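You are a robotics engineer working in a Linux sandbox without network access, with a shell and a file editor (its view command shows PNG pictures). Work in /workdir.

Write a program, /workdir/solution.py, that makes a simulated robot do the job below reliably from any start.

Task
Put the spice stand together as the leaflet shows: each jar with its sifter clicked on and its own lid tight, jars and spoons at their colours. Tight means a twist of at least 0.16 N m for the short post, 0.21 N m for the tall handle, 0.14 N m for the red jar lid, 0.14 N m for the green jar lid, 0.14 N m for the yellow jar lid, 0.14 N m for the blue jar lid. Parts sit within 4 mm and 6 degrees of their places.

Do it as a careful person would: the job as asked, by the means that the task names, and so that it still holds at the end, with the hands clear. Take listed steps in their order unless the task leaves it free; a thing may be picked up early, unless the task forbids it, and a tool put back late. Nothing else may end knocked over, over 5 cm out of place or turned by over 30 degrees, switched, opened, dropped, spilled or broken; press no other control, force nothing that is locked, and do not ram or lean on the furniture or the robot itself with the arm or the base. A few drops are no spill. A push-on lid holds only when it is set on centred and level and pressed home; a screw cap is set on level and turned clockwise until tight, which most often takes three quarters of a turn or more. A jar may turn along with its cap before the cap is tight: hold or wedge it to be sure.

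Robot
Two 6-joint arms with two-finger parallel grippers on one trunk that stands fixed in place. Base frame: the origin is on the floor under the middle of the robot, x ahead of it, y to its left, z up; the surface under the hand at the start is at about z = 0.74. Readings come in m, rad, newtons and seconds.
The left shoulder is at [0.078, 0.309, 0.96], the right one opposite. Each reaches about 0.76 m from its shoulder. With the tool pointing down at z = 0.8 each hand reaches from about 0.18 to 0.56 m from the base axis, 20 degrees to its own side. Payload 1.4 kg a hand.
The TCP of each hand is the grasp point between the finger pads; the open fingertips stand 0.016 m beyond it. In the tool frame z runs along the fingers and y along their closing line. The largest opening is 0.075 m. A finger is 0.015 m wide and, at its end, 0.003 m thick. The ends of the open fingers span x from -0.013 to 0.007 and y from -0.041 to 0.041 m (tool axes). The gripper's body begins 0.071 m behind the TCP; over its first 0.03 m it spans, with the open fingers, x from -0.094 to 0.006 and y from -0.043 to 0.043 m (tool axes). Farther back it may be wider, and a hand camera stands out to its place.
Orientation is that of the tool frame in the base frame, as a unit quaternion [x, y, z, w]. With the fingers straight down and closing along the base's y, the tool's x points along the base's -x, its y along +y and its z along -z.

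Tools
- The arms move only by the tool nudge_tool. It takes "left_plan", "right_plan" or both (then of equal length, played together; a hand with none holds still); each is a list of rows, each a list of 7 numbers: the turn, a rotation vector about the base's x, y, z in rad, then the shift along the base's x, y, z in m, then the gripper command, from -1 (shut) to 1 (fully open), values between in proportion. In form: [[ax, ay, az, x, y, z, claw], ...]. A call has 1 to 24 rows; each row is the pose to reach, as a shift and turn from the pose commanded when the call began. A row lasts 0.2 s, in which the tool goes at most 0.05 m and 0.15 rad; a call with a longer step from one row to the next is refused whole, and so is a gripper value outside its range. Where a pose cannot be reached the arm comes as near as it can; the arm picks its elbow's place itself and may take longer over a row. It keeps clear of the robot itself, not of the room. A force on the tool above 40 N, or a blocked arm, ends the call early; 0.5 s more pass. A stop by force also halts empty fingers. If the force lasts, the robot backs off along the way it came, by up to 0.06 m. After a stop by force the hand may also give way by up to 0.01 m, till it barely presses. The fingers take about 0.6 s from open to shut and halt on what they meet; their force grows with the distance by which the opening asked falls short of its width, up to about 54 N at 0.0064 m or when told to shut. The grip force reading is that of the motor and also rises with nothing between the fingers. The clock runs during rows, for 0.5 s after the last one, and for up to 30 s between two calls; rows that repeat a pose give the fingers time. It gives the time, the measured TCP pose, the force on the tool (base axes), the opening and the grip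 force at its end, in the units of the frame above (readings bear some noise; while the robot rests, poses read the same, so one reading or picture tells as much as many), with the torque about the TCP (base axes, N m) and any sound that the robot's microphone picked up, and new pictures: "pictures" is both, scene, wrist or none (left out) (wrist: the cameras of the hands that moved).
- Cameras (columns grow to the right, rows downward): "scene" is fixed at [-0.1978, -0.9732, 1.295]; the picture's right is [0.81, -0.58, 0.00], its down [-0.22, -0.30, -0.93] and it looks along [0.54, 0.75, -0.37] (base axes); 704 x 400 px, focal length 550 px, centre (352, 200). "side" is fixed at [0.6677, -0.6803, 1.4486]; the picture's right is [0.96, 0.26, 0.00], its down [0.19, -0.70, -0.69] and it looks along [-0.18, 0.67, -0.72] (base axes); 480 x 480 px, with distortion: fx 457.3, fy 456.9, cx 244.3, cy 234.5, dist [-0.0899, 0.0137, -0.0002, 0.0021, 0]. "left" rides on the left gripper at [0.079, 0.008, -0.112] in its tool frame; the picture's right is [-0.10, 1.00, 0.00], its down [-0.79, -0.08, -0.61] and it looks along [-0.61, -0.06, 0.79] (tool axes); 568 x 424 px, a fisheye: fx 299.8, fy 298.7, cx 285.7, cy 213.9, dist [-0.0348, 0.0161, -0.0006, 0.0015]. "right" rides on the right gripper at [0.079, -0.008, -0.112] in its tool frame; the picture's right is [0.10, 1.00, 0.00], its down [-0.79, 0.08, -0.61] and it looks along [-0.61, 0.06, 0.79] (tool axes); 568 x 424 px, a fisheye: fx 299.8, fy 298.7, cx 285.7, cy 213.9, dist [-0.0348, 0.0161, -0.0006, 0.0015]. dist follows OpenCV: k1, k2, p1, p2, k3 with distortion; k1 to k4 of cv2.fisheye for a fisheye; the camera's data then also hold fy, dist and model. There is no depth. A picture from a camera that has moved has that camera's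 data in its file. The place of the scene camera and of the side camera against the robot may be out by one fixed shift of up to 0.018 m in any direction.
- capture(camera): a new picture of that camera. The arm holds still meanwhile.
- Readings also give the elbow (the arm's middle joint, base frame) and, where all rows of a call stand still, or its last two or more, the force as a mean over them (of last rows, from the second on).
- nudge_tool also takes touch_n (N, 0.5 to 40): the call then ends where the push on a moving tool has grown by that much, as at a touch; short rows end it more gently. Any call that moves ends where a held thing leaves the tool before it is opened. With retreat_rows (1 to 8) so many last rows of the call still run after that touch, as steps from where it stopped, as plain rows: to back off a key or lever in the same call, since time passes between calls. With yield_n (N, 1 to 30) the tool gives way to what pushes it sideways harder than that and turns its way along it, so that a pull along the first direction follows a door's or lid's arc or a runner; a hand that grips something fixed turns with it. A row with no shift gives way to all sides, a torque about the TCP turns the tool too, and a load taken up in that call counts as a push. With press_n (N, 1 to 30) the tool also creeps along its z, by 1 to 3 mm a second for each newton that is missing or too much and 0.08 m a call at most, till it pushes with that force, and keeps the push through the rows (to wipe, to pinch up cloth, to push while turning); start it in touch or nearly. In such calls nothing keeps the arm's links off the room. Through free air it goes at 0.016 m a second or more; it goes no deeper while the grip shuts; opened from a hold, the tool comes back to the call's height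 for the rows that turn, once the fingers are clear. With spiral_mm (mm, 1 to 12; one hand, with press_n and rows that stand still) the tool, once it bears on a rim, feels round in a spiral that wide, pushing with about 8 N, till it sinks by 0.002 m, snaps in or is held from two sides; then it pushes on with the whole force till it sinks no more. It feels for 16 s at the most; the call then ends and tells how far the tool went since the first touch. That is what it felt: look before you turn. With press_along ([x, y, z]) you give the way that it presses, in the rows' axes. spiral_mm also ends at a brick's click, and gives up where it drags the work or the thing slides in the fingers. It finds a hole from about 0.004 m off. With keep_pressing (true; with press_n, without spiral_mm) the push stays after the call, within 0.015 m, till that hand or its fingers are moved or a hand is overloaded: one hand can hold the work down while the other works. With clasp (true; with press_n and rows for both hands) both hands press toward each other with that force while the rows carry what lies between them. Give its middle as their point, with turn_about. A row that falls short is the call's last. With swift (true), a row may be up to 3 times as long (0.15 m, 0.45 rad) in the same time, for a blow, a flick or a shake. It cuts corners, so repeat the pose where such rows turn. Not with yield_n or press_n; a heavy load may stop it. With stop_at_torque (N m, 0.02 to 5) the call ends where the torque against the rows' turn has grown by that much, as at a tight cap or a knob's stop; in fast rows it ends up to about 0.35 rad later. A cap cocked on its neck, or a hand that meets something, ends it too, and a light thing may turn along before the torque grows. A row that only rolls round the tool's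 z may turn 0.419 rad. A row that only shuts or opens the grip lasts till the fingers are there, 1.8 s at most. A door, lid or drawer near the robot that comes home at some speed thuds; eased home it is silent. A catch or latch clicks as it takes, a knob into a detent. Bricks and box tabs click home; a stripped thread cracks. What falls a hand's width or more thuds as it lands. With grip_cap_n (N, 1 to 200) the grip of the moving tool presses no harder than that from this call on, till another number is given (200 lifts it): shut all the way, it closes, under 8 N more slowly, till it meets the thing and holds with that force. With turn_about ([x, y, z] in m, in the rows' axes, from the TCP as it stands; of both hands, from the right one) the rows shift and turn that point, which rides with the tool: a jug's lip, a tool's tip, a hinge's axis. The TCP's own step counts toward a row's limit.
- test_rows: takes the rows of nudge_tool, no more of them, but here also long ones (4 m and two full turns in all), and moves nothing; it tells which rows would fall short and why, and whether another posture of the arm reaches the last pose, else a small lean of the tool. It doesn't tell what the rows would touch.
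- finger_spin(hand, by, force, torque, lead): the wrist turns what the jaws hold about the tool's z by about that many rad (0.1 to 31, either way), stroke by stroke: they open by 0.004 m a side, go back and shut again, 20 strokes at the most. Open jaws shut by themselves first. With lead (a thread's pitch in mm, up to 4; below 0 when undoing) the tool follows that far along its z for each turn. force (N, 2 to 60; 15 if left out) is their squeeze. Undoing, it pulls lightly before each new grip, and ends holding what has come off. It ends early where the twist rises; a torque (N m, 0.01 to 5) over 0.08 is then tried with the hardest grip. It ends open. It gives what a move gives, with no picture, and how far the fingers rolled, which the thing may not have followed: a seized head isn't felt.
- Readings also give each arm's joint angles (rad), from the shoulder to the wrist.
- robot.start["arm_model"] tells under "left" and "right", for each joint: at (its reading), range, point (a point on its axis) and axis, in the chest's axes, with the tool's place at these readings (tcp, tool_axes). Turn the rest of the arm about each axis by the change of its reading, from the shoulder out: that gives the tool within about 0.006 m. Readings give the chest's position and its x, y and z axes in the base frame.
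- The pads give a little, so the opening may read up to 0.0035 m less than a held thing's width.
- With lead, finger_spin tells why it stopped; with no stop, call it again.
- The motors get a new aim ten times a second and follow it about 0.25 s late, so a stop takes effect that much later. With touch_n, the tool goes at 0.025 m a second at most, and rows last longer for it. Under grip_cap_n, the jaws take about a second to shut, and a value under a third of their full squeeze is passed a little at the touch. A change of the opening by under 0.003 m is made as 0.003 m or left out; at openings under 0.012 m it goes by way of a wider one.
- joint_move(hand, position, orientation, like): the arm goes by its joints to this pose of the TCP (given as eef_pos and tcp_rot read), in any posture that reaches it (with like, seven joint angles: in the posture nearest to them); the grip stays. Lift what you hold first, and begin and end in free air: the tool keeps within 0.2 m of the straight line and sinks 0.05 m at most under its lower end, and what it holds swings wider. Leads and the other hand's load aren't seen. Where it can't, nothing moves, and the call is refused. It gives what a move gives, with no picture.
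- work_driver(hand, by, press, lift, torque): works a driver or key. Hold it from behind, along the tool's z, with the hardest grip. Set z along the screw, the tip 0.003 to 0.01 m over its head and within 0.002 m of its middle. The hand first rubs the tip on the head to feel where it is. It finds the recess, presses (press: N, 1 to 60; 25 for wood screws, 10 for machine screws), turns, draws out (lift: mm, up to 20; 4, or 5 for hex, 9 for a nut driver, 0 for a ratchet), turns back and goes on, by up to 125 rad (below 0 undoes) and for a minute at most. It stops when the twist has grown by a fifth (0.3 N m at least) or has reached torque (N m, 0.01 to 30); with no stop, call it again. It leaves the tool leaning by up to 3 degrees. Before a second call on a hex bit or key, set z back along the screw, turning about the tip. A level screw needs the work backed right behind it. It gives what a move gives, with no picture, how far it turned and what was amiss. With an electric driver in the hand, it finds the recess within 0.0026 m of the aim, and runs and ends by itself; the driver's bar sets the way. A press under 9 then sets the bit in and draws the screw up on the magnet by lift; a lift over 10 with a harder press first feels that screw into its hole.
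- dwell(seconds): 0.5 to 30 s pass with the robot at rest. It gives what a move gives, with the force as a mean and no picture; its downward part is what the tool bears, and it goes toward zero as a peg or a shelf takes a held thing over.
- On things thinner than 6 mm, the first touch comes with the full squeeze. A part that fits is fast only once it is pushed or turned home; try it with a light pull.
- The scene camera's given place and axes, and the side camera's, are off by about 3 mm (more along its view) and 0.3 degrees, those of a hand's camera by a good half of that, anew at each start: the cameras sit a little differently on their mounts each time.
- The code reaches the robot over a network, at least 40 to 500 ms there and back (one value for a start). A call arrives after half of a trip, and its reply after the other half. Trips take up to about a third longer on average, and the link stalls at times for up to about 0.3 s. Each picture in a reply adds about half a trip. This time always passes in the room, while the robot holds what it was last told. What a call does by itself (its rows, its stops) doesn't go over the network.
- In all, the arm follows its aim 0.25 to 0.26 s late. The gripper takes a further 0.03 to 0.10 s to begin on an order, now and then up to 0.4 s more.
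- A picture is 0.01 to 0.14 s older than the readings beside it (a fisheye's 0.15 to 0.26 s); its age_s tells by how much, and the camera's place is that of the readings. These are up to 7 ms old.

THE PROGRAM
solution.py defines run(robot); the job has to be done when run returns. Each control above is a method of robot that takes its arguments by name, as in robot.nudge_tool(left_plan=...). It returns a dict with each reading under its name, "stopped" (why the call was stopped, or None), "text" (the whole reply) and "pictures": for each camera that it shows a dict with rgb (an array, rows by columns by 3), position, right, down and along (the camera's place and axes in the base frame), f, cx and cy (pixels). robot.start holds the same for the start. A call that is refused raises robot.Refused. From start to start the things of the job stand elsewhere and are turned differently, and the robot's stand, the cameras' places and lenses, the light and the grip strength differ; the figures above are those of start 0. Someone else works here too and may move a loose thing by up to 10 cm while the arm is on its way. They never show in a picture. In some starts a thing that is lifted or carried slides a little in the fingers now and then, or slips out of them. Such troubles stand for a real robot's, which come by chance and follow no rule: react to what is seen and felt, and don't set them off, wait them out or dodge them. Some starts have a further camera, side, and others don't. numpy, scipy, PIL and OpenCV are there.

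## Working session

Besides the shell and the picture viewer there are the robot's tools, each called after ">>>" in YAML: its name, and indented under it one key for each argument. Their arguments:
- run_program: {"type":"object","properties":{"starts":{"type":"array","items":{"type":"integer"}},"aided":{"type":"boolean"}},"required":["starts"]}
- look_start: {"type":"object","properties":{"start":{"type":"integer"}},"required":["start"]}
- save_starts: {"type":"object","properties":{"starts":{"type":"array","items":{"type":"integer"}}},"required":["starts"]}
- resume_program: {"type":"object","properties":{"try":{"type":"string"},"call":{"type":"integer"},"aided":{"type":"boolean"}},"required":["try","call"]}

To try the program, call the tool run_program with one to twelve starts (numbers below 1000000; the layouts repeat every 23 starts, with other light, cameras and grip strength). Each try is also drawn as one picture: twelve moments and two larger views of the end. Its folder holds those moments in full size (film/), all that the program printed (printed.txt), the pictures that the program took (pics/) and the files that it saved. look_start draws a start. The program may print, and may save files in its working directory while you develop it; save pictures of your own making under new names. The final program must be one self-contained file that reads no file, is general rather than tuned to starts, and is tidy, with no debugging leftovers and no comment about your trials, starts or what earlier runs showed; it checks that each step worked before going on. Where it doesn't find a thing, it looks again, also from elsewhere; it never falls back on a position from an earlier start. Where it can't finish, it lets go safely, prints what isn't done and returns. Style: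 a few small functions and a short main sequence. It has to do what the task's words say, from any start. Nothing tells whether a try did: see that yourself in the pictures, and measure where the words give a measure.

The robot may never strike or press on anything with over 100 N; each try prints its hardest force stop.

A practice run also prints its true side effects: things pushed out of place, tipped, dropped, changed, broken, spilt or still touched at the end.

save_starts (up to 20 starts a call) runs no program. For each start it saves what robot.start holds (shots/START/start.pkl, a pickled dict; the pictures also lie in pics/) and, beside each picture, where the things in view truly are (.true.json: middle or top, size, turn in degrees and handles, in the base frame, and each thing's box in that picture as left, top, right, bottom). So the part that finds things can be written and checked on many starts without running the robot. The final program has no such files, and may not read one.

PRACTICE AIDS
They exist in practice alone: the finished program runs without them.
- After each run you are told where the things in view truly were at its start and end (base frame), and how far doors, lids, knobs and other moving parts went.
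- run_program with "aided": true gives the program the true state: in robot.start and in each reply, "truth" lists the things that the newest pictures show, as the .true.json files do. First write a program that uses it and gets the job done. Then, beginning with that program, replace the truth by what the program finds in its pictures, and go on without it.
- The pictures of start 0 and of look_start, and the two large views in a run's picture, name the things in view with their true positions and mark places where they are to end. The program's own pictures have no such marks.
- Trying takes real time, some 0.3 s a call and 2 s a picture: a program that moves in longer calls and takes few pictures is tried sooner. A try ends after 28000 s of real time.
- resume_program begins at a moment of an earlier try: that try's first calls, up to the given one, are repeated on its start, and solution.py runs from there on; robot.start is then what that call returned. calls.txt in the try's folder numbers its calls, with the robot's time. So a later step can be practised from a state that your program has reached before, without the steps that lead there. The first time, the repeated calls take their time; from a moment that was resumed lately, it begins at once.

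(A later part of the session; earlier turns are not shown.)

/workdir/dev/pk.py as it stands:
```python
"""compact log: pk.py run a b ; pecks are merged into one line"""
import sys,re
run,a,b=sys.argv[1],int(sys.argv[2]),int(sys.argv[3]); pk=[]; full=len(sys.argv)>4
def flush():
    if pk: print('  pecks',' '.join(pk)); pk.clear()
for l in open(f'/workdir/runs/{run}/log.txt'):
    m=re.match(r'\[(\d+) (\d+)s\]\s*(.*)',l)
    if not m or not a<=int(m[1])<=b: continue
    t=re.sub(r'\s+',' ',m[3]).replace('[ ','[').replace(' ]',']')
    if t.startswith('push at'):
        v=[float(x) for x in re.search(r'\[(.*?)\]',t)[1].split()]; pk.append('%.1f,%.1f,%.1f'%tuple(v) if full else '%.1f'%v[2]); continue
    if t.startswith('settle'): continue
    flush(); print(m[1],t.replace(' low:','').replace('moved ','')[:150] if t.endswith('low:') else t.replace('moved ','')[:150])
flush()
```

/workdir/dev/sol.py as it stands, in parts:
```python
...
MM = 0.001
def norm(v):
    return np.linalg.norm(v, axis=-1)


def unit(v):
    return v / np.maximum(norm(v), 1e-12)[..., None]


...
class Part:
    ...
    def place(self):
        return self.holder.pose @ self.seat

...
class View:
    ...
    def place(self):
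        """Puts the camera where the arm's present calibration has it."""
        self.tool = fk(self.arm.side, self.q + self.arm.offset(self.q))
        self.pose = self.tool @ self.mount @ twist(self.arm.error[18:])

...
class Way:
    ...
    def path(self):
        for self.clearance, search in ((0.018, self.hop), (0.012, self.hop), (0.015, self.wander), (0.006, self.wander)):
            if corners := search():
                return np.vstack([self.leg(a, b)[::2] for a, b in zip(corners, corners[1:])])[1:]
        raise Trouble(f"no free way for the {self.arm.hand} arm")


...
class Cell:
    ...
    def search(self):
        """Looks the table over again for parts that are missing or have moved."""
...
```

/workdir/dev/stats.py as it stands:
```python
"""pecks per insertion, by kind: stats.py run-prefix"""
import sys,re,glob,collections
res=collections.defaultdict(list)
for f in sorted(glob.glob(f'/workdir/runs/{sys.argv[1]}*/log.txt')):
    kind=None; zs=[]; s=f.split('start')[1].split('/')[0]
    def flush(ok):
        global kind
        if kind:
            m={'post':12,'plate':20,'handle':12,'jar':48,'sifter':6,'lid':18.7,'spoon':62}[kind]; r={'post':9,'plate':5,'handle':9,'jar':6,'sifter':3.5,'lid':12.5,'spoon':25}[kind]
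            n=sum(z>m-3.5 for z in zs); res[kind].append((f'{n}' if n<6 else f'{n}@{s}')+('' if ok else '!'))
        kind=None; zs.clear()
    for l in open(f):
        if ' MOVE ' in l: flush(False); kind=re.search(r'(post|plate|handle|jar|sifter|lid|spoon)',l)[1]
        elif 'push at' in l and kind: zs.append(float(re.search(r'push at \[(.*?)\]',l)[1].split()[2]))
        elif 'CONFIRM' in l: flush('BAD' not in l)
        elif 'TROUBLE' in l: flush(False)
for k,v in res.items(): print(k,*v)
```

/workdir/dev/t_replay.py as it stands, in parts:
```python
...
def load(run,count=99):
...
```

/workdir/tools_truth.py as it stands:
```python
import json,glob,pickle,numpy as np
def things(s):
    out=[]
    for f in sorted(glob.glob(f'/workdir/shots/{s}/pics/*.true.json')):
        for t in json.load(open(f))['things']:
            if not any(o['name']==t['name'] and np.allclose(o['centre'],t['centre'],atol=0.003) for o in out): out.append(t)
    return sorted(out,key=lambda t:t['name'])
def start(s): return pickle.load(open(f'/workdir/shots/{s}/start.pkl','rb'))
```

View /workdir/pics/sheet.jpg

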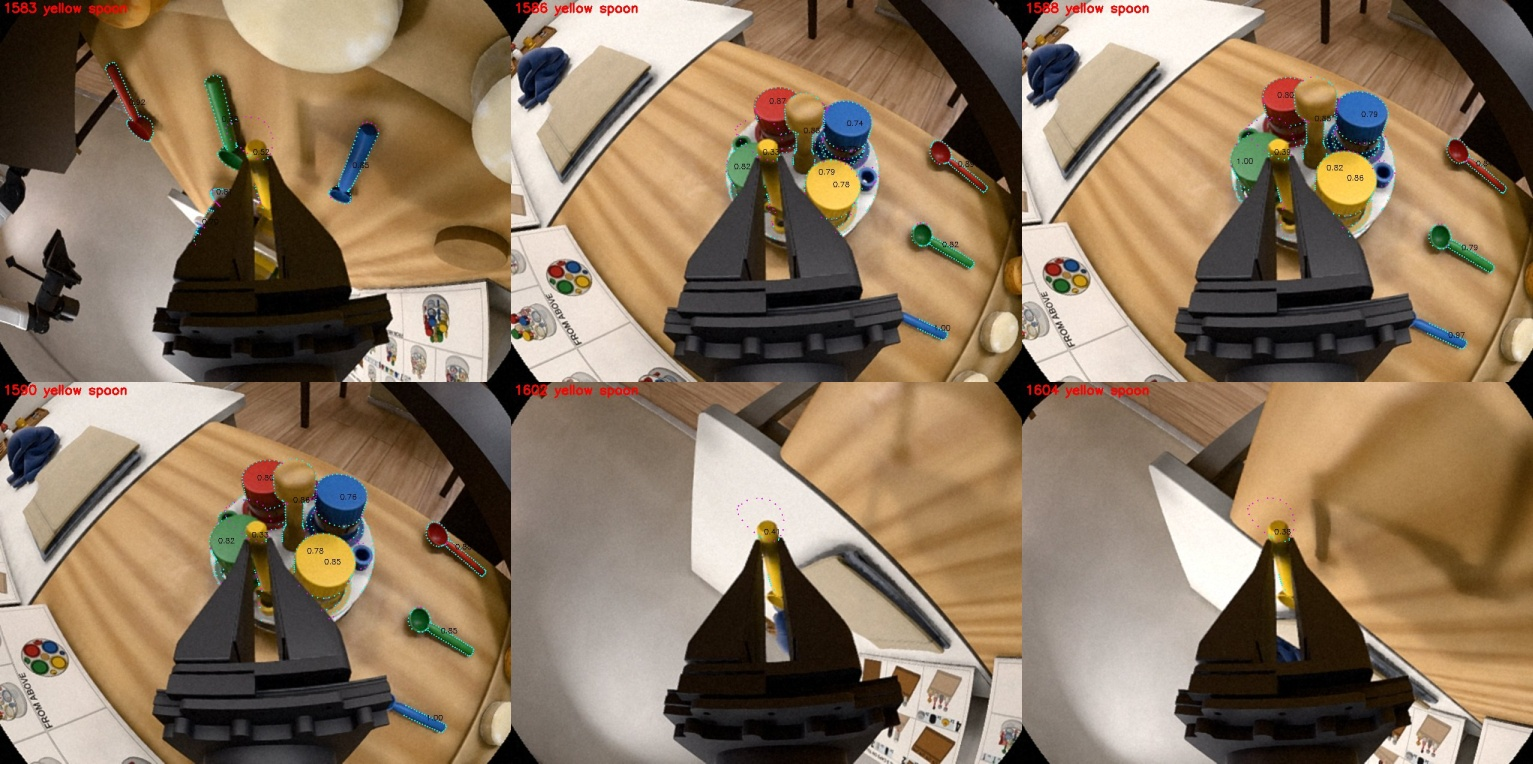

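```bash
cd /workdir && ls dev; ls runs/040_start34/pics | head -8; ls runs/040_start34/pics | wc -l; grep -n "find\|SURVEY\|SEARCH\|lost" runs/040_start34/log.txt | cut -c1-140 | head -40; grep -c . runs/040_start34/calls.txt
```

```text
D0.pkl
D1.pkl
__pycache__
core.py
crop.py
dry_all.sh
ed.py
exp.py
hook.py
kin.py
lg.sh
logger.py
measure0.py
measure1.py
measure2.py
measure3.py
p1.pkl
pk.py
pks.py
sheet.py
sol.py
stats.py
stats2.py
t_all.py
t_berth.py
t_body.py
t_cache.py
t_dry.py
t_find.py
t_map.py
t_plan.py
t_replay.py
t_servo.py
t_servo2.py
t_servo3.py
t_servo4.py
t_shade.py
t_shape.py
t_shelf.py
t_shelf2.py
t_spoon.py
t_stand.py
t_top.py
t_way.py
t_wood.py
t_wood2.py
vis0.py
wrapper.py
000_left.json
000_left.png
000_right.json
000_right.png
000_scene.json
000_scene.png
000_side.json
000_side.png
916
1:[38 77s]   find yellow spoon 0.25 [0.288, 0.247] axis 159 16
2:[38 77s]   find yellow spoon 0.29 [0.288, 0.247] axis 155 16
3:[38 77s]   find handle 0.52 [0.404, -0.009] axis -175 16
7:[47 124s]   find post 0.40 [0.647, 0.11] axis -41 16
11:[55 152s] SURVEY [] real 212 cpu 26 pics 36 moves 80 MB 215
12:[55 152s] SEARCH
13:[92 237s]   find red jar 0.54 [0.49, -0.108] up 16
14:[92 237s]   lost: []
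76:[213 497s] SEARCH
77:[246 565s]   find post 0.51 [0.317, 0.091] axis -108 16
81:[256 599s]   lost: []
460:[783 1684s] SEARCH
461:[818 1760s]   find red jar 0.56 [0.492, -0.043] axis 82 16
462:[818 1760s]   lost: []
2186
```

```bash
cd /workdir && cat src/c_vision.py
```

```text
# ---------------------------------------------------------------- pictures

def soft(x):
    return np.clip(np.maximum(0.5 + x, 0.15 + 0.1 * x), 0, 1)


def shade_maps(rgb):
    """How well each pixel fits each of the SHADES, from 0 to 255."""
    r, g, b = cv2.split(np.log(cv2.GaussianBlur(rgb.astype(np.float32), (0, 0), 0.8) + 8))
    warm, deep, lit = r - g, g - b, soft((np.maximum(np.maximum(r, g), b) - 3.7) / 0.4)
    maps = [soft((0.11 - warm) / 0.1) * soft((deep - 0.3) / 0.15),
            soft((deep - 2.5 * warm - 0.25) / 0.3) * soft((warm - 0.06) / 0.1),
            soft((-0.15 - deep) / 0.25),
            soft((warm - 0.62) / 0.2),
            soft((0.17 - np.abs(warm)) / 0.1) * soft((0.28 - np.abs(deep)) / 0.15),
            soft((0.2 - np.abs(warm - 0.34)) / 0.08) * soft((deep - 0.33) / 0.15) * soft((0.6 - deep + 2.5 * warm) / 0.3),
            np.ones_like(lit)]
    steel = np.maximum(soft((0.5 - deep) / 0.2), 1 - lit)
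    return (np.dstack([shade * lit for shade in maps] + [steel]) * 255).astype(np.uint8)


def lab(rgb):
    return cv2.cvtColor(rgb.astype(np.float32) / 255, cv2.COLOR_RGB2Lab) * np.float32([0.7, 1, 1])


def edge_maps(rgb):
    """Edge direction as a vector of the doubled angle, less the grain around it: one coarse map and one fine."""
    picture = cv2.GaussianBlur(lab(rgb), (0, 0), 0.8)
    gx, gy = (cv2.Sobel(picture, cv2.CV_32F, dx, 1 - dx, scale=1 / 8) for dx in (1, 0))
    edges = np.dstack([(gx * gx - gy * gy).sum(2), 2 * (gx * gy).sum(2)])
    edges *= 127 / (norm(edges)[..., None] + 3.0)
    edges = np.clip(edges - cv2.blur(edges, (41, 41)), -127, 127)
    return [cv2.GaussianBlur(edges, (0, 0), blur).astype(np.int8) for blur in (2.5, 0.7)]


def hidden(points, eye, rods):
    """Which points have one of the cylinders between them and the eye."""
    reach = norm(eye - points)[:, None]
    sight = (eye - points) / reach
    offset = points[:, None] - rods[:, :3]
    along, climb = (offset * rods[:, 3:6]).sum(-1), sight @ rods[:, 3:6].T + 1e-9
    enter, leave = np.sort([(0.4 * MM - along) / climb, (rods[:, 6] - 0.4 * MM - along) / climb], axis=0)
    enter, leave = np.maximum(enter, 0), np.minimum(leave, reach)
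    slope = (offset * sight[:, None]).sum(-1) - along * climb
    t = np.clip(-slope / (1 - climb ** 2 + 1e-9), enter, leave)
    miss = (offset ** 2).sum(-1) - along ** 2 + 2 * t * slope + t * t * (1 - climb ** 2)
    return ((leave > enter) & (miss < np.maximum(rods[:, 8] - 0.5 * MM, 0) ** 2)).any(1)


def screened(points, eye, tool, gap):
    """Which points have the hand between them and the eye."""
    balls = hand_balls(0, gap)[:-7]
    centres, sight = apply(tool, balls[:, :3]) - eye, points - eye
    along = np.minimum(unit(sight) @ centres.T, norm(sight)[:, None])
    miss = (centres ** 2).sum(1) - 2 * along * (unit(sight) @ centres.T) + along ** 2
    return (miss < (balls[:, 3] * 1.15 + 1.5 * MM) ** 2).any(1)


class View:
    """A picture of a hand's camera, with the arm as it stood."""

    def __init__(self, arm, picture):
        self.arm, self.q, self.gap = arm, arm.q - arm.lean * BACKLASH, arm.gap
        axes = Rotation.from_matrix(np.transpose([picture[k] for k in ("right", "down", "along")])).as_matrix()
        self.mount = inv(fk(arm.side, arm.q)) @ frame(axes, picture["position"])
        self.focal = np.array([picture["f"], picture["fy"]])
        self.centre = np.array([picture["cx"], picture["cy"]]) - 0.5
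        self.lens = [*picture["dist"][::-1], 1]
        self.rgb = picture["rgb"]
        self.size = np.array(self.rgb.shape[1::-1])
        self.shades, self.edges = shade_maps(self.rgb), edge_maps(self.rgb)
        self.place()

    def place(self):
        """Puts the camera where the arm's present calibration has it."""
        self.tool = fk(self.arm.side, self.q + self.arm.offset(self.q))
        self.pose = self.tool @ self.mount @ twist(self.arm.error[18:])

    def pixels(self, points):
        seen = (points - self.pose[:3, 3]) @ self.pose[:3, :3]
        r = norm(seen[..., :2]) + 1e-12
        angle = np.minimum(np.arctan2(r, seen[..., 2]), 1.5)
        return seen[..., :2] * (angle * np.polyval(self.lens, angle ** 2) / r)[..., None] * self.focal + self.centre

    def rays(self, pixels):
        flat, angles = (pixels - self.centre) / self.focal, np.linspace(0, 1.5, 300)
        angle = np.interp(norm(flat), angles * np.polyval(self.lens, angles ** 2), angles)
        return np.c_[unit(flat) * np.sin(angle)[:, None], np.cos(angle)]

    def shows(self, points, rods=()):
        """Which points lie in the picture with neither the hand nor one of the cylinders in front."""
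        pixels, eye = self.pixels(points), self.pose[:3, 3]
        ok = ((pixels > 6) & (pixels < self.size - 7)).all(-1) & (norm((pixels - self.centre) / self.focal) < 0.97)
        ok[ok] = ~screened(points[ok], eye, self.tool, self.gap)
        if len(rods) and ok.any():
            ok[ok] = ~hidden(points[ok], eye, rods)
        return ok


class Outline:
    """The edge points of a part, at a supposed pose, as one view would show them."""

    def __init__(self, view, part, pose, others, most=110):
        rows = part.shape.outline(apply(inv(pose), view.pose[:3, 3]))
        shown = view.shows(apply(pose, rows[:, :3]), np.vstack([part.rods(pose), others]))
        self.view, self.share = view, shown.mean()
        rows = rows[shown]
        rows = rows[np.linspace(0, len(rows) - 1, min(most, len(rows))).astype(int)]
        self.rows, points = rows, apply(pose, rows[:, :3])
        self.pixels, self.shade = view.pixels(points), rows[:, 9].astype(int)
        moves = np.stack([view.pixels(points + 1e-5 * axis) - self.pixels for axis in pose[:3, :3].T], -1) * 1e5
        tangent, inward = (np.einsum("mij,mj->mi", moves, rows[:, k:k + 3]) for k in (3, 6))
        normal = unit(tangent[:, ::-1] * [1, -1])
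        self.normal = normal * -np.sign((normal * inward).sum(1))[:, None]
        self.slope = np.concatenate([np.cross(rows[:, None, :3], moves), moves], -1)

    def __len__(self):
        return len(self.pixels)

    def match(self, steps, level):
        """For each small motion of the part and each point, the evidence of an edge with the right shade inside."""
        def index(pixels):
            at = np.clip(pixels + 0.5, 0, self.view.size - 1).astype(int)
            return at[..., 1], at[..., 0]
        pixels = self.pixels + (steps @ self.slope.reshape(-1, 6).T).reshape(len(steps), -1, 2)
        nx, ny = self.normal.T
        edge = self.view.edges[level][index(pixels)]
        inside = self.view.shades[(*index(pixels - (3, 2.2)[level] * self.normal), self.shade)]
        along = edge[..., 0] * (nx * nx - ny * ny) + edge[..., 1] * (2 * nx * ny)
        return (along + 15) * inside / (142 * 255)

    def edges(self, reach=3.0):
        """How far out each edge truly lies (pixels), and which of them were found."""
        steps = np.arange(-reach - 1, reach + 1.1, 0.5)
        grid = (self.pixels[:, None] + self.normal[:, None] * steps[:, None]).astype(np.float32)
        cut = lab(np.clip(cv2.remap(self.view.rgb.astype(np.float32), grid, None, cv2.INTER_CUBIC), 0, 255))
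        cut = cv2.GaussianBlur(cut, (7, 1), 1.2)
        rise = norm(cut[:, 2:] - cut[:, :-2])
        before, peak, after = rise[:, :-2], rise[:, 1:-1], rise[:, 2:]
        at = np.clip(grid[:, 2:-2] - 2.2 * self.normal[:, None] + 0.5, 0, self.view.size - 1).astype(int)
        shade = self.view.shades[at[..., 1], at[..., 0], self.shade[:, None]]
        good = (peak >= before) & (peak >= after) & (peak > 1.0) & (shade > 10)
        best = (good * np.sqrt(peak * (shade + 30.0)) * np.exp(-(steps[2:-2] / reach) ** 2)).argmax(1)
        a, b, c, found = (x[np.arange(len(best)), best] for x in (before, peak, after, good))
        return steps[2:-2][best] + 0.25 * (a - c) / np.minimum(a - 2 * b + c, -1e-6), found


def best_step(outlines, spread, tries=500):
    """The small motion, among those that the covariance allows, that best lays the outlines on the edges."""
    values, vectors = np.linalg.eigh(spread)
    root = vectors * np.sqrt(np.maximum(values, 0))
    total = sum(map(len, outlines))
    swing = np.sqrt(sum(((o.slope @ root) ** 2).sum((0, 1)) for o in outlines) / total) + 1e-6
    random, best = np.random.default_rng(0), np.zeros((1, 6))
    for level, pixels, count, keep in ((0, 99, tries, 8), (0, 3, 150, 6), (1, 1.5, 150, 4), (1, 0.6, 100, 1)):
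        if level or swing.max() > 2.5:
            noise = random.normal(size=(count, 6)) * np.minimum(pixels / swing, 1.3 if pixels == 99 else 0.7)
            best = np.vstack([best, best[np.arange(count) % len(best)] + noise])
            score = sum(o.match(best @ root.T, level).sum(1) for o in outlines)
            best = best[np.argsort(0.006 * total * (best ** 2).sum(1) - score)[:keep]]
    return root @ best[0]
```

```bash
cd /workdir && cat dev/t_replay.py; cat dev/t_way.py; cat dev/t_plan.py; cat runs/040_start34/pics/003_left.json 2>/dev/null | head -c 900; ls runs/040_start34/pics | sed -n 9,14p
```

```text
"""offline: survey from the pictures of a run (joint readings recovered from the cameras' places)"""
import sys,glob,json,time; sys.path[:0]=['/workdir/dev','/workdir']
from sol import *
from tools_truth import start
cv2.setNumThreads(1); np.set_printoptions(precision=3,suppress=True,linewidth=200)
class R:
    def __init__(s,st): s.start=st
def cam(p): return frame(Rotation.from_matrix(np.transpose([p[k] for k in('right','down','along')])).as_matrix(),p['position'])
def load(run,count=99):
    s=int(run.split('start')[1]); st=start(s%23); job=Job(R(st)); mounts={a.hand:inv(fk(a.side,a.q))@cam(st['pictures'][a.hand]) for a in job.arms}
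    views=[]
    for f in sorted(glob.glob(f'/workdir/runs/{run}/pics/*.json'),key=lambda f:int(f.split('/')[-1].split('_')[0])):
        n,hand=f.split('/')[-1][:-5].split('_')
        if int(n)==0: continue
        p=json.load(open(f)); p['rgb']=cv2.imread(f[:-4]+'png')[...,::-1].copy(); arm=job.arms[hand=='right']
        q=ik(arm.side,cam(p)@inv(mounts[hand]))[0]; arm.lean=np.sign(q-arm.q); arm.q=q; views.append(View(arm,p)); views[-1].n=n
        if len(views)>=count: break
    return job,views
def survey(job,views):
    sc=job.scene; sc.calibrate(views)
    for parts in (sc.all[:10],sc.all[10:18]):
        for p in parts: job.find(p,views)
        for v in views: sc.absorb(v)
        job.planner.hull=patch(sc.known); job.core=patch([p for p in sc.known if p.round])
def show(part,e,pose): return '%s %.2f %s axis %.0f'%(part.name,e,apply(pose,part.height/2*Z)[:2],np.degrees(np.arctan2(pose[1,2],pose[0,2])))
if __name__=='__main__':
    job,views=load(sys.argv[1],int(sys.argv[2])); sc=job.scene; survey(job,views[:16]); area=outside(job.core,GRID).max(-1)<.13
    for v in views[16:]: sc.absorb(v)
    for part in (sc.handle,sc.post):
        print(show(part,*sc.find(part,views[:16],area,True)))
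        e,pose=sc.find(part,views,area,True); print(' all',show(part,e,pose))
        e,pose=sc.find(part,views[:16],area,True)
        for flip in (0,np.pi):
            m=apply(pose,part.height/2*Z); P=sc.settled(part,shift(m)@about(Z,flip)@shift(-m)@pose); out=[]
            for v in views[16:]:
                if norm(v.pose[:3,3]-m)<.3 and v.shows(m[None],sc.rods())[0]:
                    e,Q=sc.rate(part,P,[v],sigma(0,4,4,0)); out.append('%s(%.2f) %.2f'%(v.n,norm(v.pose[:3,3]-m),e))
            print('   flip',flip>0,*out)
"""dry run that saves the state at each planning failure to /tmp/fail_LAYOUT_K.pkl"""
import sys; sys.path[:0]=['/workdir/dev','/workdir']
from t_dry import *
import t_dry,traceback
K=[0]; S=['']
def dump(kind,*obj):
    job=JOB[0]; rb=job.robot; job.robot=None; keep=[(a.robot,a.reply) for a in job.arms]
    for a in job.arms: a.robot=a.reply=None
    pickle.dump((job,*obj),open(f'/tmp/fail/{S[0]}_{K[0]}_{kind}.pkl','wb')); K[0]+=1
    job.robot=rb
    for a,(r,p) in zip(job.arms,keep): a.robot,a.reply=r,p
JOB=[None]; _att=Job.attempt
def att(self,*a): JOB[0]=self; return _att(self,*a)
Job.attempt=att
_way=Way.path
def way(self):
    try: return _way(self)
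    except Trouble:
        if K[0]<4: dump('way',self.arm,self.ends[1],[f.name for f in traceback.extract_stack()][-7:-1])
        raise
Way.path=way
_wander=Way.wander
def wander(self):
    t=time.time(); c=_wander(self); OUT.append('~%s/%.1fs'%(c and len(c),time.time()-t)); return c
Way.wander=wander
_nm=Job.next_move
def nm(self,part):
    try: return _nm(self,part)
    except Trouble:
        if self.planner.whim==0: dump('move',part)
        raise
Job.next_move=nm
_b=Planner.berth
def b(self):
    m=_b(self)
    if m is None and self.whim==0: dump('berth')
    return m
Planner.berth=b
_send=Arm.send
def send(self,aims,*a,**k):
    n=len(OUT); _send(self,aims,*a,**k)
    if len(OUT)>n: OUT[-1]='BODY(%s,%.0f)'%('>'.join(f.name for f in traceback.extract_stack()[-6:-1]),1e3*own_gap(self.side,*arm_balls(self.side,np.array(aims),self.opening)).min())
Arm.send=send
import os; os.makedirs('/tmp/fail',exist_ok=True)
for s in sys.argv[1:]: S[0]=s; K[0]=0; dry(s)
import sys,time; sys.path[:0]=['/workdir/dev','/workdir']
from sol import *
from tools_truth import things,start
from t_find import short
cv2.setNumThreads(1)
class R:
    def __init__(s,st): s.start=st
Z0=sigma(0,0,0,0)
def truth_job(s,flip=(0,0)):
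    job=Job(R(start(s))); sc=job.scene
    th=things(s); base=[t for t in th if 'base' in t['name']][0]
    for t in th:
        n=short(t['name']); p=[p for p in sc.all if p.name==n and not p.parent][0]; yaw=np.radians(t['yaw']); c=np.array(t['centre'])
        if p.kind=='spoon':
            yaw+=np.pi/2
            if polar(1,yaw)@(c-base['centre'])<0: yaw+=np.pi
        if p.kind=='handle': yaw+=np.pi/2+np.pi*flip[1]
        if p.kind=='post': yaw+=np.pi*flip[0]
        sc.put(p,sc.table.spot(c,yaw)@shift(12*MM*Z*(p.kind=='plate'))@p.rest(p.long),sc.table,Z0)
    d=polar(1,np.radians(base['yaw']+90)); side=np.array([d[1],-d[0],0])
    todo=[(sc.lids[1],(-.12,.25),side),(sc.lids[2],(-.02,.26),side)]+[(p,o,d) for p,o in zip([p for p in sc.sifters if not p.parent],((0,-.13),(.07,-.12),(-.1,-.1)))]
    for p,off,way in todo:
        for k in range(20):
            c=base['centre']+d*off[0]+side*off[1]+way*.005*k
            if min(o.distance(np.array([[c[0],c[1],.745]]))[0] for o in sc.known)>p.radius+.012: break
        sc.put(p,sc.table.spot(c),sc.table,Z0)
    job.planner.hull=patch(sc.known); job.planner.taboo.append((sc.plate.middle,.12)); return job
def describe(m,last):
    g=grips(m.part.kind,m.part.colour); T=m.part.pose@m.tool
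    return '%s:%s h%.0f t%.0f p%.0f%s%s'%(m.arm.hand[0],m.part.name,g.points[m.grip][2]*1e3,np.degrees(np.arccos(min(1,-m.tool[2,2])))*np.sign(m.tool[2,0]),np.degrees(np.arccos(min(1,-T[2,2]))),' i%.0f'%np.degrees(np.arcsin(abs(T[2,1]))) if abs(T[2,1])>.15 else '','' if last else '>up' if m.goal[2,2]>.7 else '>ly')
def simulate(job,part):
    out=[]; sc=job.scene
    for k in range(8):
        try: m,last=job.next_move(part)
        except Trouble: out.append('STUCK:'+part.name); break
        if not last or part.kind in('post','handle','spoon') or (m.part.pose@m.tool)[2,2]>-.8: out.append(describe(m,last))
        if last: break
        sc.put(m.part,m.goal,sc.table,Z0)
    else: out.append('LOOP')
    sc.put(part,part.place@shift(FITS[part.kind].rest*Z*(part.kind!='spoon')),part.holder,Z0); part.seated=True
    if part.kind in THREADS or part.kind=='sifter':
        s=job.planner.stroke(part) if part.kind!='sifter' else job.planner.stroke(part,'press',[0])
        out.append('NOSTROKE' if s.cost==np.inf else '(%s%.0f/%.0f)'%(s.arm.hand[0],np.degrees(s.span),np.degrees(np.arccos(min(1,-s.tool[2,2])))))
    sc.put(part,part.place,part.holder,Z0); part.done=True
    return out
if __name__=='__main__':
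    for s in map(int,sys.argv[1:]):
        job=truth_job(s); t0=time.time(); out=[]
        for step in job.scene.steps:
            w=list(step)
            while w: w.sort(key=job.ease); out+=simulate(job,w.pop(0))
            out.append('|')
        print(s,job.scene.base.middle[:2].round(2),*out,'%.0fs'%(time.time()-t0),flush=True)
006_left.json
006_left.png
008_left.json
008_left.png
011_left.json
011_left.png
```

```bash
cd /workdir && python3 dev/pk.py 040_start25 610 635; echo ...; python3 dev/pk.py 040_start25 700 735; echo ...; python3 dev/pk.py 040_start25 1765 1782;  echo ...; python3 dev/pk.py 040_start25 1815 2000 | cut -c1-420
```

```text
611 look handle 0.80 [-0.2 -1. 0.8] 0.3deg
611 CONFIRM handle [-0.1 -0.4 0.3] tilt 0.1 
611 DONE handle
611 MOUNT blue jar real 1267 cpu 96 pics 171 moves 891 MB 272
611 MOVE l blue jar h64 t-55 p54 i0 -> up [0.44, -0.03]
614 look blue jar 0.81 [-0.1 0.1 -0.1] 0.0deg
616 look blue jar 0.85 [-0. 0. -0.1] 0.0deg
618 look blue jar 0.83 [-0. 0. -0.1] 0.0deg
625 grip 45.0 F 26
627 look blue jar 0.93 [-1.5 0.1 -0.9] 0.7deg
627 wander 3 0.0s
628 robot: stopped in row 4 (left hand): the held thing left the tool; the commanded pose is now the measured one
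629 TROUBLE the left arm was stopped
632 SEARCH
...
701 look yellow jar 0.83 [0. 0. -0.] 0.0deg
703 look green jar 0.80 [0. -0. -0.] 0.0deg
705 look yellow jar 0.82 [0.1 0. -0.] 0.0deg
707 look yellow jar 0.87 [0. -0. 0.] 0.0deg
709 grip 45.0 F 26
711 look yellow jar 0.91 [-1.3 0.4 -0.4] 1.0deg
714 look yellow jar 0.89 [0.7 1.5 -1.6] 0.7deg
716 look yellow jar 0.88 [-0.1 -1.1 1.2] 0.2deg
  pecks -17.4
722 look yellow jar 0.82 [-0.6 1.5 -0.1] 0.0deg
722 MOVE r yellow jar h86 t-24 p24 i0 -> up [0.5, -0.07]
724 look yellow jar 0.81 [0.1 0.9 -0.2] 0.0deg
726 look yellow jar 0.86 [-0.1 0.1 -0.] 0.0deg
731 grip 30.2 F 27
731 TROUBLE the fingers missed the yellow jar
735 SEARCH
...
1765 look yellow spoon 0.89 [0. 0. -0.] 0.0deg
1767 look yellow spoon 0.92 [-0. 0. -0.] 0.0deg
1769 look yellow spoon 0.89 [-0. -0. -0.] 0.0deg
1772 look yellow spoon 0.89 [-0. -0.1 0.] 0.0deg
1774 grip 7.8 F 29
1776 look yellow spoon 0.64 [0.5 -0. -2.5] 0.9deg
1777 robot: stopped in row 10 (right hand): the held thing left the tool; the commanded pose is now the measured one heard: thud, thud
1778 TROUBLE the right arm was stopped
1781 SEARCH
...
1816 find yellow spoon 0.60 [0.485, 0.163] axis -103 16
1816 lost: []
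1816 MOUNT yellow spoon real 4290 cpu 171 pics 556 moves 3454 MB 272
1816 MOVE r yellow spoon h58 t62 p39 i29 -> up [0.5, -0.12]
1818 look yellow spoon 0.91 [-1. -0. -0.] 0.3deg
1820 look yellow spoon 0.95 [-0. -0.2 -0.] 0.0deg
1822 look yellow spoon 0.95 [-0.1 -0.2 -0.1] 0.0deg
1826 look yellow spoon 0.87 [-0. -0. -0.1] 0.0deg
1828 grip 8.8 F 36
1830 look yellow spoon 0.86 [0.3 -0.4 1.] 1.4deg
1833 look yellow spoon 0.71 [1.3 -0.6 1.1] 0.4deg
1835 look yellow spoon 0.79 [0.1 -0.3 -0.8] 0.3deg
1837 look yellow spoon 0.68 [0.2 0.4 -0.3] 0.2deg
  pecks 61.1 58.3 54.8 47.8 38.9 29.7 21.8 14.7 12.6 15.1
1850 look yellow spoon 0.67 [0.3 0.3 0.5] 0.2deg
1854 look yellow spoon 0.79 [-0. -0.6 1.1] 0.9deg
1854 CONFIRM yellow spoon [-0.1 0.5 0.1] tilt 0.3 
1854 DONE yellow spoon
1854 MOUNT red spoon real 4365 cpu 174 pics 569 moves 3513 MB 272
1854 MOVE l red spoon h58 t-76 p9 i1 -> up [0.4, -0.03]
1857 look red spoon 0.90 [-0. -0. -0.] 0.0deg
1859 look red spoon 0.94 [0. -0. 0.] 0.0deg
1861 look red spoon 0.93 [-0. -0. -0.] 0.0deg
1864 grip 9.9 F 32
1866 look red spoon 0.94 [0.8 -0.3 -0.5] 0.5deg
1869 look red spoon 0.97 [-1.8 0.4 -0.4] 0.3deg
1871 look red spoon 0.87 [-0.1 1. -0.6] 0.3deg
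1873 look red spoon 0.90 [-0.5 0.1 0.] 0.1deg
  pecks 59.5 59.0 56.6 53.5 44.5 30.9 17.2 8.5 12.6
1887 look red spoon 0.95 [0.2 0.9 0.4] 0.4deg
1891 look red spoon 0.75 [-0.5 1.3 0.5] 1.3deg
1891 CONFIRM red spoon [-0.7 0.4 0.7] tilt 0.6 
1891 DONE red spoon
1891 MOUNT green spoon real 4439 cpu 176 pics 581 moves 3573 MB 272
1891 MOVE r green spoon h58 t69 p34 i29 -> up [0.41, -0.13]
1895 look green spoon 0.90 [-0. 0. -0.] 0.0deg
1897 look green spoon 0.83 [-0. -0. -0.] 0.0deg
1899 look green spoon 0.85 [-0. 0. -0.] 0.0deg
1906 look green spoon 0.85 [-0. 0. -0.] 0.0deg
1908 grip 7.8 F 34
1910 look green spoon 0.94 [-0.8 -0.4 -0.3] 0.4deg
1914 look green spoon 0.65 [2.2 0.7 0.3] 1.6deg
1916 look green spoon 0.60 [0.4 0.3 -0.4] 0.5deg
1918 look green spoon 0.77 [0.1 0.4 -0.4] 0.2deg
  pecks 60.2 55.3
1924 robot: stopped in row 6 (right hand): the held thing left the tool; the commanded pose is now the measured one
  pecks 45.4
1925 TROUBLE the green spoon meets something
1928 SEARCH
1963 find green spoon 0.04 [0.394, -0.294] axis 82 16
1963 lost: ['green spoon']
1963 MOUNT green spoon real 4565 cpu 182 pics 611 moves 3665 MB 272
1963 SEARCH
1999 find green spoon 0.03 [0.604, 0.301] axis -121 16
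1999 lost: ['green spoon']
1999 TROUBLE the green spoon or its place is not in sight
```

```bash
cd /workdir; cat dev/stats2.py; python3 dev/stats.py 040
```

```text
"""in-hand corrections before the first peck against pecks needed: stats2.py run-prefix kind"""
import sys,re,glob,numpy as np
out=[]; want=sys.argv[2]; m={'post':12,'plate':20,'handle':12,'jar':48,'sifter':6,'lid':18.7,'spoon':62}[want]
for f in sorted(glob.glob(f'/workdir/runs/{sys.argv[1]}*/log.txt')):
    on=False; s=f.split('start')[1].split('/')[0]
    for l in open(f):
        if ' MOVE ' in l: on=want in l; head=' '.join(l.split()[3:-5]); call=l.split()[0][1:]; looks=[]; zs=[]; held=False
        elif not on: continue
        elif ' grip ' in l: held=True
        elif ' look ' in l and held and not zs:
            v=[float(x) for x in re.search(r'moved \[(.*?)\]',l)[1].split()]; looks.append('%s:%.1f'%(re.search(r' (-?\d\.\d\d) moved',l)[1][-3:],np.hypot(*v[:2])))
        elif 'push at' in l: zs.append([float(x) for x in re.search(r'push at \[(.*?)\]',l)[1].split()])
        elif 'CONFIRM' in l or 'TROUBLE' in l:
            on=False
            if zs:
                n=sum(z[2]>m-3.5 for z in zs); ins=[z for z in zs if z[2]<m-3.5]
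                out.append((n,s,call,head,*looks,'in',ins[0][:2] if ins else '-'))
for o in sorted(out,key=lambda o:-o[0])[:int(sys.argv[3])]: print(*o)
post 2 0 0 0 0! 19@34 0 0 0! 1 8@38 6@41 0 0
plate 0 1 1 1 0 1 0 2 0 1 1 0
handle 0 0 0 1 3 44@35 0 0! 28@37 0 31@41 0 0
jar 0 0 0! 0 0 0! 0 0! 0 0 53@25 0 0 0! 33@30 0 0 0 12@34 0 0 0! 0 0 0 0 0 16@36 0 0 0 16@37 0 0 0 0 0 0 0 4 0 0 0 0 0 0 0 0 0 0 0
sifter 1 0 7@24 2 5 0 1 0 5 0 0 0 1 2 3 1 5 0 3 9@36 1 1 1 0 1 1 5 0 1 0 1 0 5 1 0 44@43 0 0 0! 1
lid 1 0 12@24 4 3 3 5 0 20@30 2 17@34 1 0 3 4 12@35 1 0! 4 7@36 5 1 11@36 15@37 5 3 3 0 8@38 1 0 1 4 7@43 6@43 0 6@43 0 3 6@44
spoon 2 1 3 1 0! 1 2 1! 1 1 1 0 1 0! 0! 0! 0! 0! 0! 0! 13@34 25@34! 0 1 1 1 10@36 2 26@36 0! 0 11@37 1 1 1 0! 1 11@38 39@38 0 1 1 2 3 3 8@43 2 1 0! 1 1 1 97@44! 97@44! 1
```

```bash
cd /workdir && python3 dev/stats2.py 040 jar 7; python3 dev/stats2.py 040 spoon 10; python3 dev/stats2.py 040 handle 5;  python3 dev/stats2.py 040 lid 6; python3 dev/stats2.py 040 sifter 3; python3 dev/stats2.py 040 post 3
```

```text
53 25 882 r red jar h64 t12 p12 .61:3.2 .58:2.2 .58:4.7 .57:2.3 in [-1.2, -7.4]
33 30 501 l red jar h64 t12 p12 .66:1.4 .62:2.2 .59:0.8 .63:1.2 in [2.0, -1.5]
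16 36 519 r red jar h64 t-0 p1 .76:2.4 .68:1.7 .77:1.0 .72:0.8 in [0.7, -1.0]
16 37 687 r red jar h64 t-0 p0 .76:1.3 .74:0.7 .79:1.2 .75:0.2 in [0.9, -1.2]
12 34 664 l yellow jar h64 t-45 p45 .88:0.6 .82:2.2 .90:1.6 .92:0.2 in [2.2, 4.2]
4 41 543 r red jar h64 t-12 p11 .81:2.3 .74:3.1 .71:0.1 .81:1.9 in [-3.3, -2.5]
0 24 580 r green jar h64 t-12 p12 .81:0.5 .76:0.8 .68:0.5 .63:0.3 in [-1.9, -1.7]
97 44 1426 r blue spoon h58 t-69 p26 .89:0.3 .77:5.1 .76:0.5 .91:0.8 in [3.5, 0.3]
97 44 1594 r blue spoon h58 t-69 p26 .91:0.9 .53:4.9 .69:0.7 .66:0.7 in -
39 38 1508 r green spoon h58 t55 p34 .53:3.2 .60:1.8 .67:0.5 .72:0.3 in [0.3, 2.9]
26 36 1575 r green spoon h58 t55 p35 .69:1.4 .71:1.2 .53:0.0 .65:1.5 in [-1.6, 2.7]
25 34 1944 r green spoon h58 t-76 p11 .91:0.9 .83:2.8 .77:0.7 .68:0.3 in [2.0, 1.6]
13 34 1854 l blue spoon h58 t-76 p14 .94:1.0 .91:0.9 .89:0.8 .89:0.7 in [2.5, -3.3]
11 37 1524 l yellow spoon h58 t-76 p13 .94:0.8 .94:0.7 .97:0.1 .94:1.0 in [-2.1, -0.4]
11 38 1443 l yellow spoon h58 t-76 p13 .93:0.8 .93:1.4 .93:0.8 .93:1.2 in [-2.3, 1.8]
10 36 1467 l yellow spoon h58 t-76 p13 .94:1.0 .93:0.7 .93:0.3 .93:0.5 in [-2.5, 0.6]
8 43 1655 l yellow spoon h58 t-76 p13 .94:1.8 .94:1.2 .94:0.8 .94:0.9 in [-1.7, -0.2]
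44 35 424 l handle h36 t-77 p18 .66:0.5 .78:1.2 .82:1.2 .65:1.0 in [0.2, -0.3]
31 41 303 r handle h36 t-77 p11 .82:0.6 .85:1.5 .57:1.6 .82:0.6 in [1.9, -0.6]
28 37 399 l handle h36 t-77 p11 .65:0.3 .96:1.0 .95:0.7 .76:1.6 in [1.0, -2.2]
3 34 451 r handle h36 t-77 p18 .66:0.2 .55:1.8 .72:0.6 .74:0.7 in [1.5, 0.3]
1 30 324 r handle h84 t-65 p33 .82:0.5 .74:0.9 .84:1.0 .88:0.8 in [1.4, 1.5]
20 30 1023 r red lid h12 t-20 p19 .96:0.4 .89:1.1 .89:0.4 in [1.7, 0.5]
17 34 1090 l yellow lid h12 t-48 p48 .94:0.3 .50:2.1 .00:1.9 in [-5.2, 0.0]
15 37 1022 r yellow lid h12 t-20 p20 .89:0.6 .75:0.2 .79:0.4 in [1.0, -2.8]
12 24 1244 r green lid h12 t-40 p39 .00:0.2 .78:0.2 .00:0.1 in [-1.6, -2.5]
12 35 1086 r blue lid h12 t-30 p29 .85:0.3 .75:1.2 .80:0.5 in [-2.9, -3.6]
11 36 1310 r green lid h12 t-30 p29 .96:0.6 .93:1.7 .88:0.3 in [1.3, -1.5]
44 43 1031 l sifter h5 t-20 p20 .00:0.4 .00:0.2 .00:0.1 in [-0.9, 0.2]
9 36 735 r sifter h5 t-30 p30 .85:0.6 .00:0.4 .00:0.4 in [0.3, -0.7]
7 24 833 r sifter h5 t-30 p30 .95:0.2 .00:0.1 .00:0.6 in [0.4, -0.1]
19 34 256 l post h30 t-65 p25 .72:0.3 .76:0.4 .79:1.6 .76:1.7 in [2.3, 1.1]
8 38 190 l post h21 t44 p46 .88:1.3 .97:2.6 .95:1.5 .93:0.2 in [0.1, -0.3]
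6 41 105 l post h30 t44 p53 .86:1.2 .00:0.4 .00:0.5 .97:0.9 in [0.4, 0.5]
```

```bash
cd /workdir && python3 dev/pk.py 040_start25 882 990 f | cut -c1-900; ls runs/040_start25/v | awk -F. '$1>=885 && $1<=905' | tr '\n' ' '; python3 - <<'E'
import cv2,numpy as np,glob
fs=[f for f in sorted(glob.glob('/workdir/runs/040_start25/v/*.jpg')) if 890<=int(f[-8:-4])<=903][:4]
ims=[cv2.resize(cv2.imread(f)[60:480,240:640],None,fx=1.5,fy=1.5,interpolation=cv2.INTER_CUBIC) for f in fs]
cv2.imwrite('/workdir/pics/sheet.jpg',np.hstack(ims[:3]))
E
```

```text
882 look green jar 0.66 [0.1 1.4 0.2] 2.3deg
882 CONFIRM green jar [-1.1 -0.8 0.3] tilt 2.2 
882 DONE green jar
882 MOUNT red jar real 1820 cpu 118 pics 298 moves 1293 MB 272
882 MOVE r red jar h64 t12 p12 i0 -> up [0.4, -0.08]
884 look red jar 0.60 [1.1 -2.3 -0.] 0.0deg
886 look red jar 0.59 [-0.1 -0.5 -0.] 0.0deg
888 grip 44.7 F 26
890 look red jar 0.61 [-0.7 -3.1 0.6] 2.5deg
890 wander 4 1.3s
894 look red jar 0.58 [-1.2 -1.9 -0.4] 1.4deg low: blue jar 0.37
896 look red jar 0.58 [-2. 4.2 0.3] 3.4deg
898 look red jar 0.57 [1.4 -1.8 0.3] 0.2deg low: blue jar 0.49
  pecks 0.9,0.9,47.3 -0.5,-0.4,46.9 -0.2,-1.2,46.9 0.4,1.6,47.0 -1.7,-1.0,47.3 -0.4,-1.3,47.1 -0.7,2.4,47.5 1.1,-4.1,46.2 2.4,0.0,46.7 -3.0,1.8,48.4 1.4,-1.7,46.3 1.7,-1.7,46.3 0.5,3.4,47.5 -1.8,-1.5,47.5 2.3,-1.1,46.7 -2.2,3.1,48.5 -1.0,-4.1,46.2 -1.1,-4.1,46.0
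921 look red jar 0.56 [-0.5 0.1 0.7] 0.3deg low: green jar 0.49
924 look red jar 0.57 [0.4 0.8 0.5] 0.5deg
  pecks 0.6,-2.4,48.4 0.2,3.3,48.9 1.3,-3.5,47.4 1.3,-3.5,47.3 1.9,0.6,48.1 0.3,-0.1,48.3 1.9,-0.3,48.1 1.7,3.6,48.7 -0.6,-3.5,47.5 1.9,1.3,48.1 0.3,-0.0,48.4 0.4,-2.9,47.5 -0.9,3.1,48.6 -2.6,-2.5,48.0 2.3,0.9,47.9 0.3,1.3,48.6 -1.5,-4.6,47.0 -0.4,-3.2,45.7
945 look red jar 0.61 [-1.1 1.1 0.2] 0.5deg low: blue jar 0.48
948 look red jar 0.57 [0.8 -0.3 0.3] 0.4deg
  pecks 1.9,0.1,48.6 -0.6,-0.5,48.9 0.8,-1.1,48.7 1.9,1.2,48.5 -2.5,-1.9,48.8 1.5,0.2,48.5 -0.7,1.5,49.2 -0.2,-3.7,47.8 -0.2,-3.7,47.0 3.2,2.2,48.8 -2.6,1.2,52.1 1.7,-4.1,50.9 2.6,4.1,51.8 -3.7,-2.8,51.1 4.1,0.5,51.1 -2.7,3.9,52.6 -1.3,-8.4,45.8 -1.2,-7.4,39.1 -1.6,-7.2,26.1 -0.3,-6.5,9.6 -0.6,-5.3,6.2 -0.5,-5.1,5.9
972 look red jar 0.62 [0.3 -1.3 -0.8] 0.3deg low: green jar 0.41
976 look red jar 0.63 [-0.4 -0.5 1.8] 1.3deg
976 CONFIRM red jar [0.8 0. 1.8] tilt 1.3 
976 DONE red jar
976 MOUNT sifter real 2142 cpu 125 pics 320 moves 1587 MB 272
976 MOVE r sifter h5 t-0 p0 i0 -> up [0.45, -0.13]
978 look sifter 0.79 [-0. 0. -0.] 0.0deg
980 look sifter 0.93 [-0. -0. -0.] 0.0deg
982 look sifter 1.00 [-0. -0. 0.] 0.0deg
987 grip 36.1 F 21
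989 look sifter 0.84 [0.2 -0.7 0.8] 0.3deg
0886.jpg 0890.jpg 0894.jpg 0896.jpg 0898.jpg 
```

View /workdir/pics/sheet.jpg

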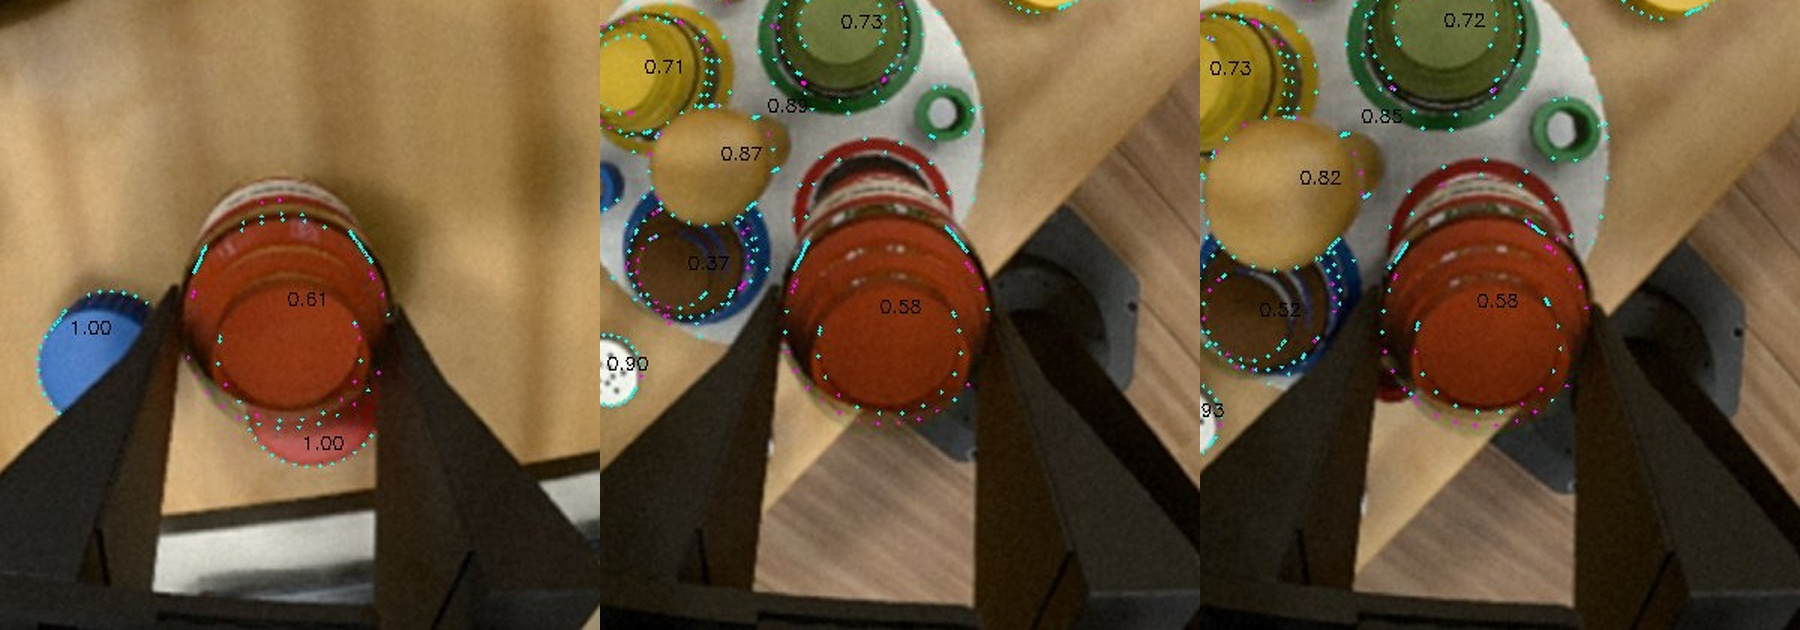

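```bash
cd /workdir && cat > dev/stats3.py <<'E'
"""entry offsets along and across the camera's line of sight"""
import sys,re,glob,json,pickle; sys.path[:0]=['/workdir/dev','/workdir']
from sol import *
M={'post':12,'plate':20,'handle':12,'jar':48,'sifter':6,'lid':18.7,'spoon':62}; res={k:[] for k in M}
for f in sorted(glob.glob(f'/workdir/runs/{sys.argv[1]}*/log.txt')):
    d=f[:-8]; cks=sorted(glob.glob(d+'/ck_????.pkl')); pics={int(p.split('/')[-1].split('_')[0]):p for p in glob.glob(d+'/pics/*.json')}
    on=False
    for l in open(f):
        if not l.startswith('['): continue
        n=int(l[1:].split()[0])
        if ' MOVE ' in l: w=l.split(); kind=[k for k in M if k in l][0]; on=True; zs=[]; head=' '.join(w[3:-5]); n0=n; goal=eval(l[l.rindex('['):])
        elif on and 'push at' in l: zs.append([n]+[float(x) for x in re.search(r'push at \[(.*?)\]',l)[1].split()])
        elif on and ('CONFIRM' in l or 'TROUBLE' in l):
            on=False; ins=[z for z in zs if z[3]<M[kind]-3.5]; later=[c for c in cks if int(c[-8:-4])>=n]
            if not ins or 'TROUBLE' in l: continue
            sc=pickle.load(open((later or cks[-1:])[0],'rb'))[0].scene
            p=min((p for p in sc.all if p.kind==kind),key=lambda p:norm(p.place[:2,3]-goal))
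            cam=json.load(open(pics[max(k for k in pics if k<=ins[0][0])])); s=p.place[:3,3]+M[kind]*MM*Z-cam['position']; u=unit(s*[1,1,0])
            e=p.place[:3,:3]@[*ins[0][1:3],0]
            res[kind].append((sum(z[3]>M[kind]-3.5 for z in zs),e@u,e@np.cross(Z,u),head))
for k,r in res.items():
    a=np.array([x[:3] for x in r]); print(k,len(a),'mean',a[:,1:].mean(0).round(1),'sd',a[:,1:].std(0).round(1),' '.join('%d:(%.1f,%.1f)%s'%(*x[:3],x[3].split()[-2]) for x in sorted(r,reverse=True) if x[0]>=4))
E
python3 dev/stats3.py 040
```

```text
post 12 mean [-0.1 -0.2] sd [1. 1.] 19:(-2.1,-1.5)t-65 8:(-0.2,-0.2)t44 6:(0.6,-0.0)t44
plate 12 mean [0.9 0.6] sd [0.9 0.6] 
handle 12 mean [-0.1 -0.5] sd [1.  0.9] 44:(-0.4,0.0)t-77 31:(-1.9,-0.5)t-77 28:(-1.7,-1.7)t-77
jar 46 mean [-0.2  0.1] sd [2.2 1.8] 53:(7.4,-1.5)t12 33:(1.4,-2.1)t12 16:(-0.7,1.0)t-0 16:(-0.9,1.2)t-0 12:(4.6,-1.1)t-45 4:(-0.6,-4.1)t-12
sifter 37 mean [0.  0.1] sd [0.8 0.9] 44:(-0.9,0.1)t-20 9:(-0.6,-0.5)t-30 7:(0.4,-0.2)t-30 5:(0.7,-0.3)t-20 5:(0.4,-1.2)t-20 5:(0.0,1.0)t-20 5:(-0.3,0.1)t-20
lid 39 mean [-1.  -0.3] sd [1.7 1.6] 20:(-1.6,0.8)t-20 17:(-5.2,0.4)t-48 15:(2.2,-2.0)t-20 12:(-0.9,-4.5)t-30 12:(-3.0,-0.0)t-40 11:(-1.9,0.4)t-30 8:(2.2,-0.9)t-20 7:(0.5,-2.9)t-20 7:(-1.1,-1.1)t-20 6:(0.4,-0.0)t-0 6:(-0.7,1.8)t-40 6:(-1.4,0.5)t-30 5:(1.1,2.4)t-0 5:(-1.1,2.3)t-0 5:(-2.1,0.8)t-48 4:(2.0,2.0)t-48 4:(-1.3,-0.1)t-20 4:(-1.9,-0.9)t-30 4:(-2.5,-3.1)t-48
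spoon 40 mean [0.4 0.3] sd [1.1 1.2] 39:(-1.0,2.7)t55 26:(3.0,1.0)t55 13:(2.7,3.2)t-76 11:(0.3,2.1)t-76 11:(-1.1,2.7)t-76 10:(1.1,2.3)t-76 8:(1.3,1.1)t-76
```

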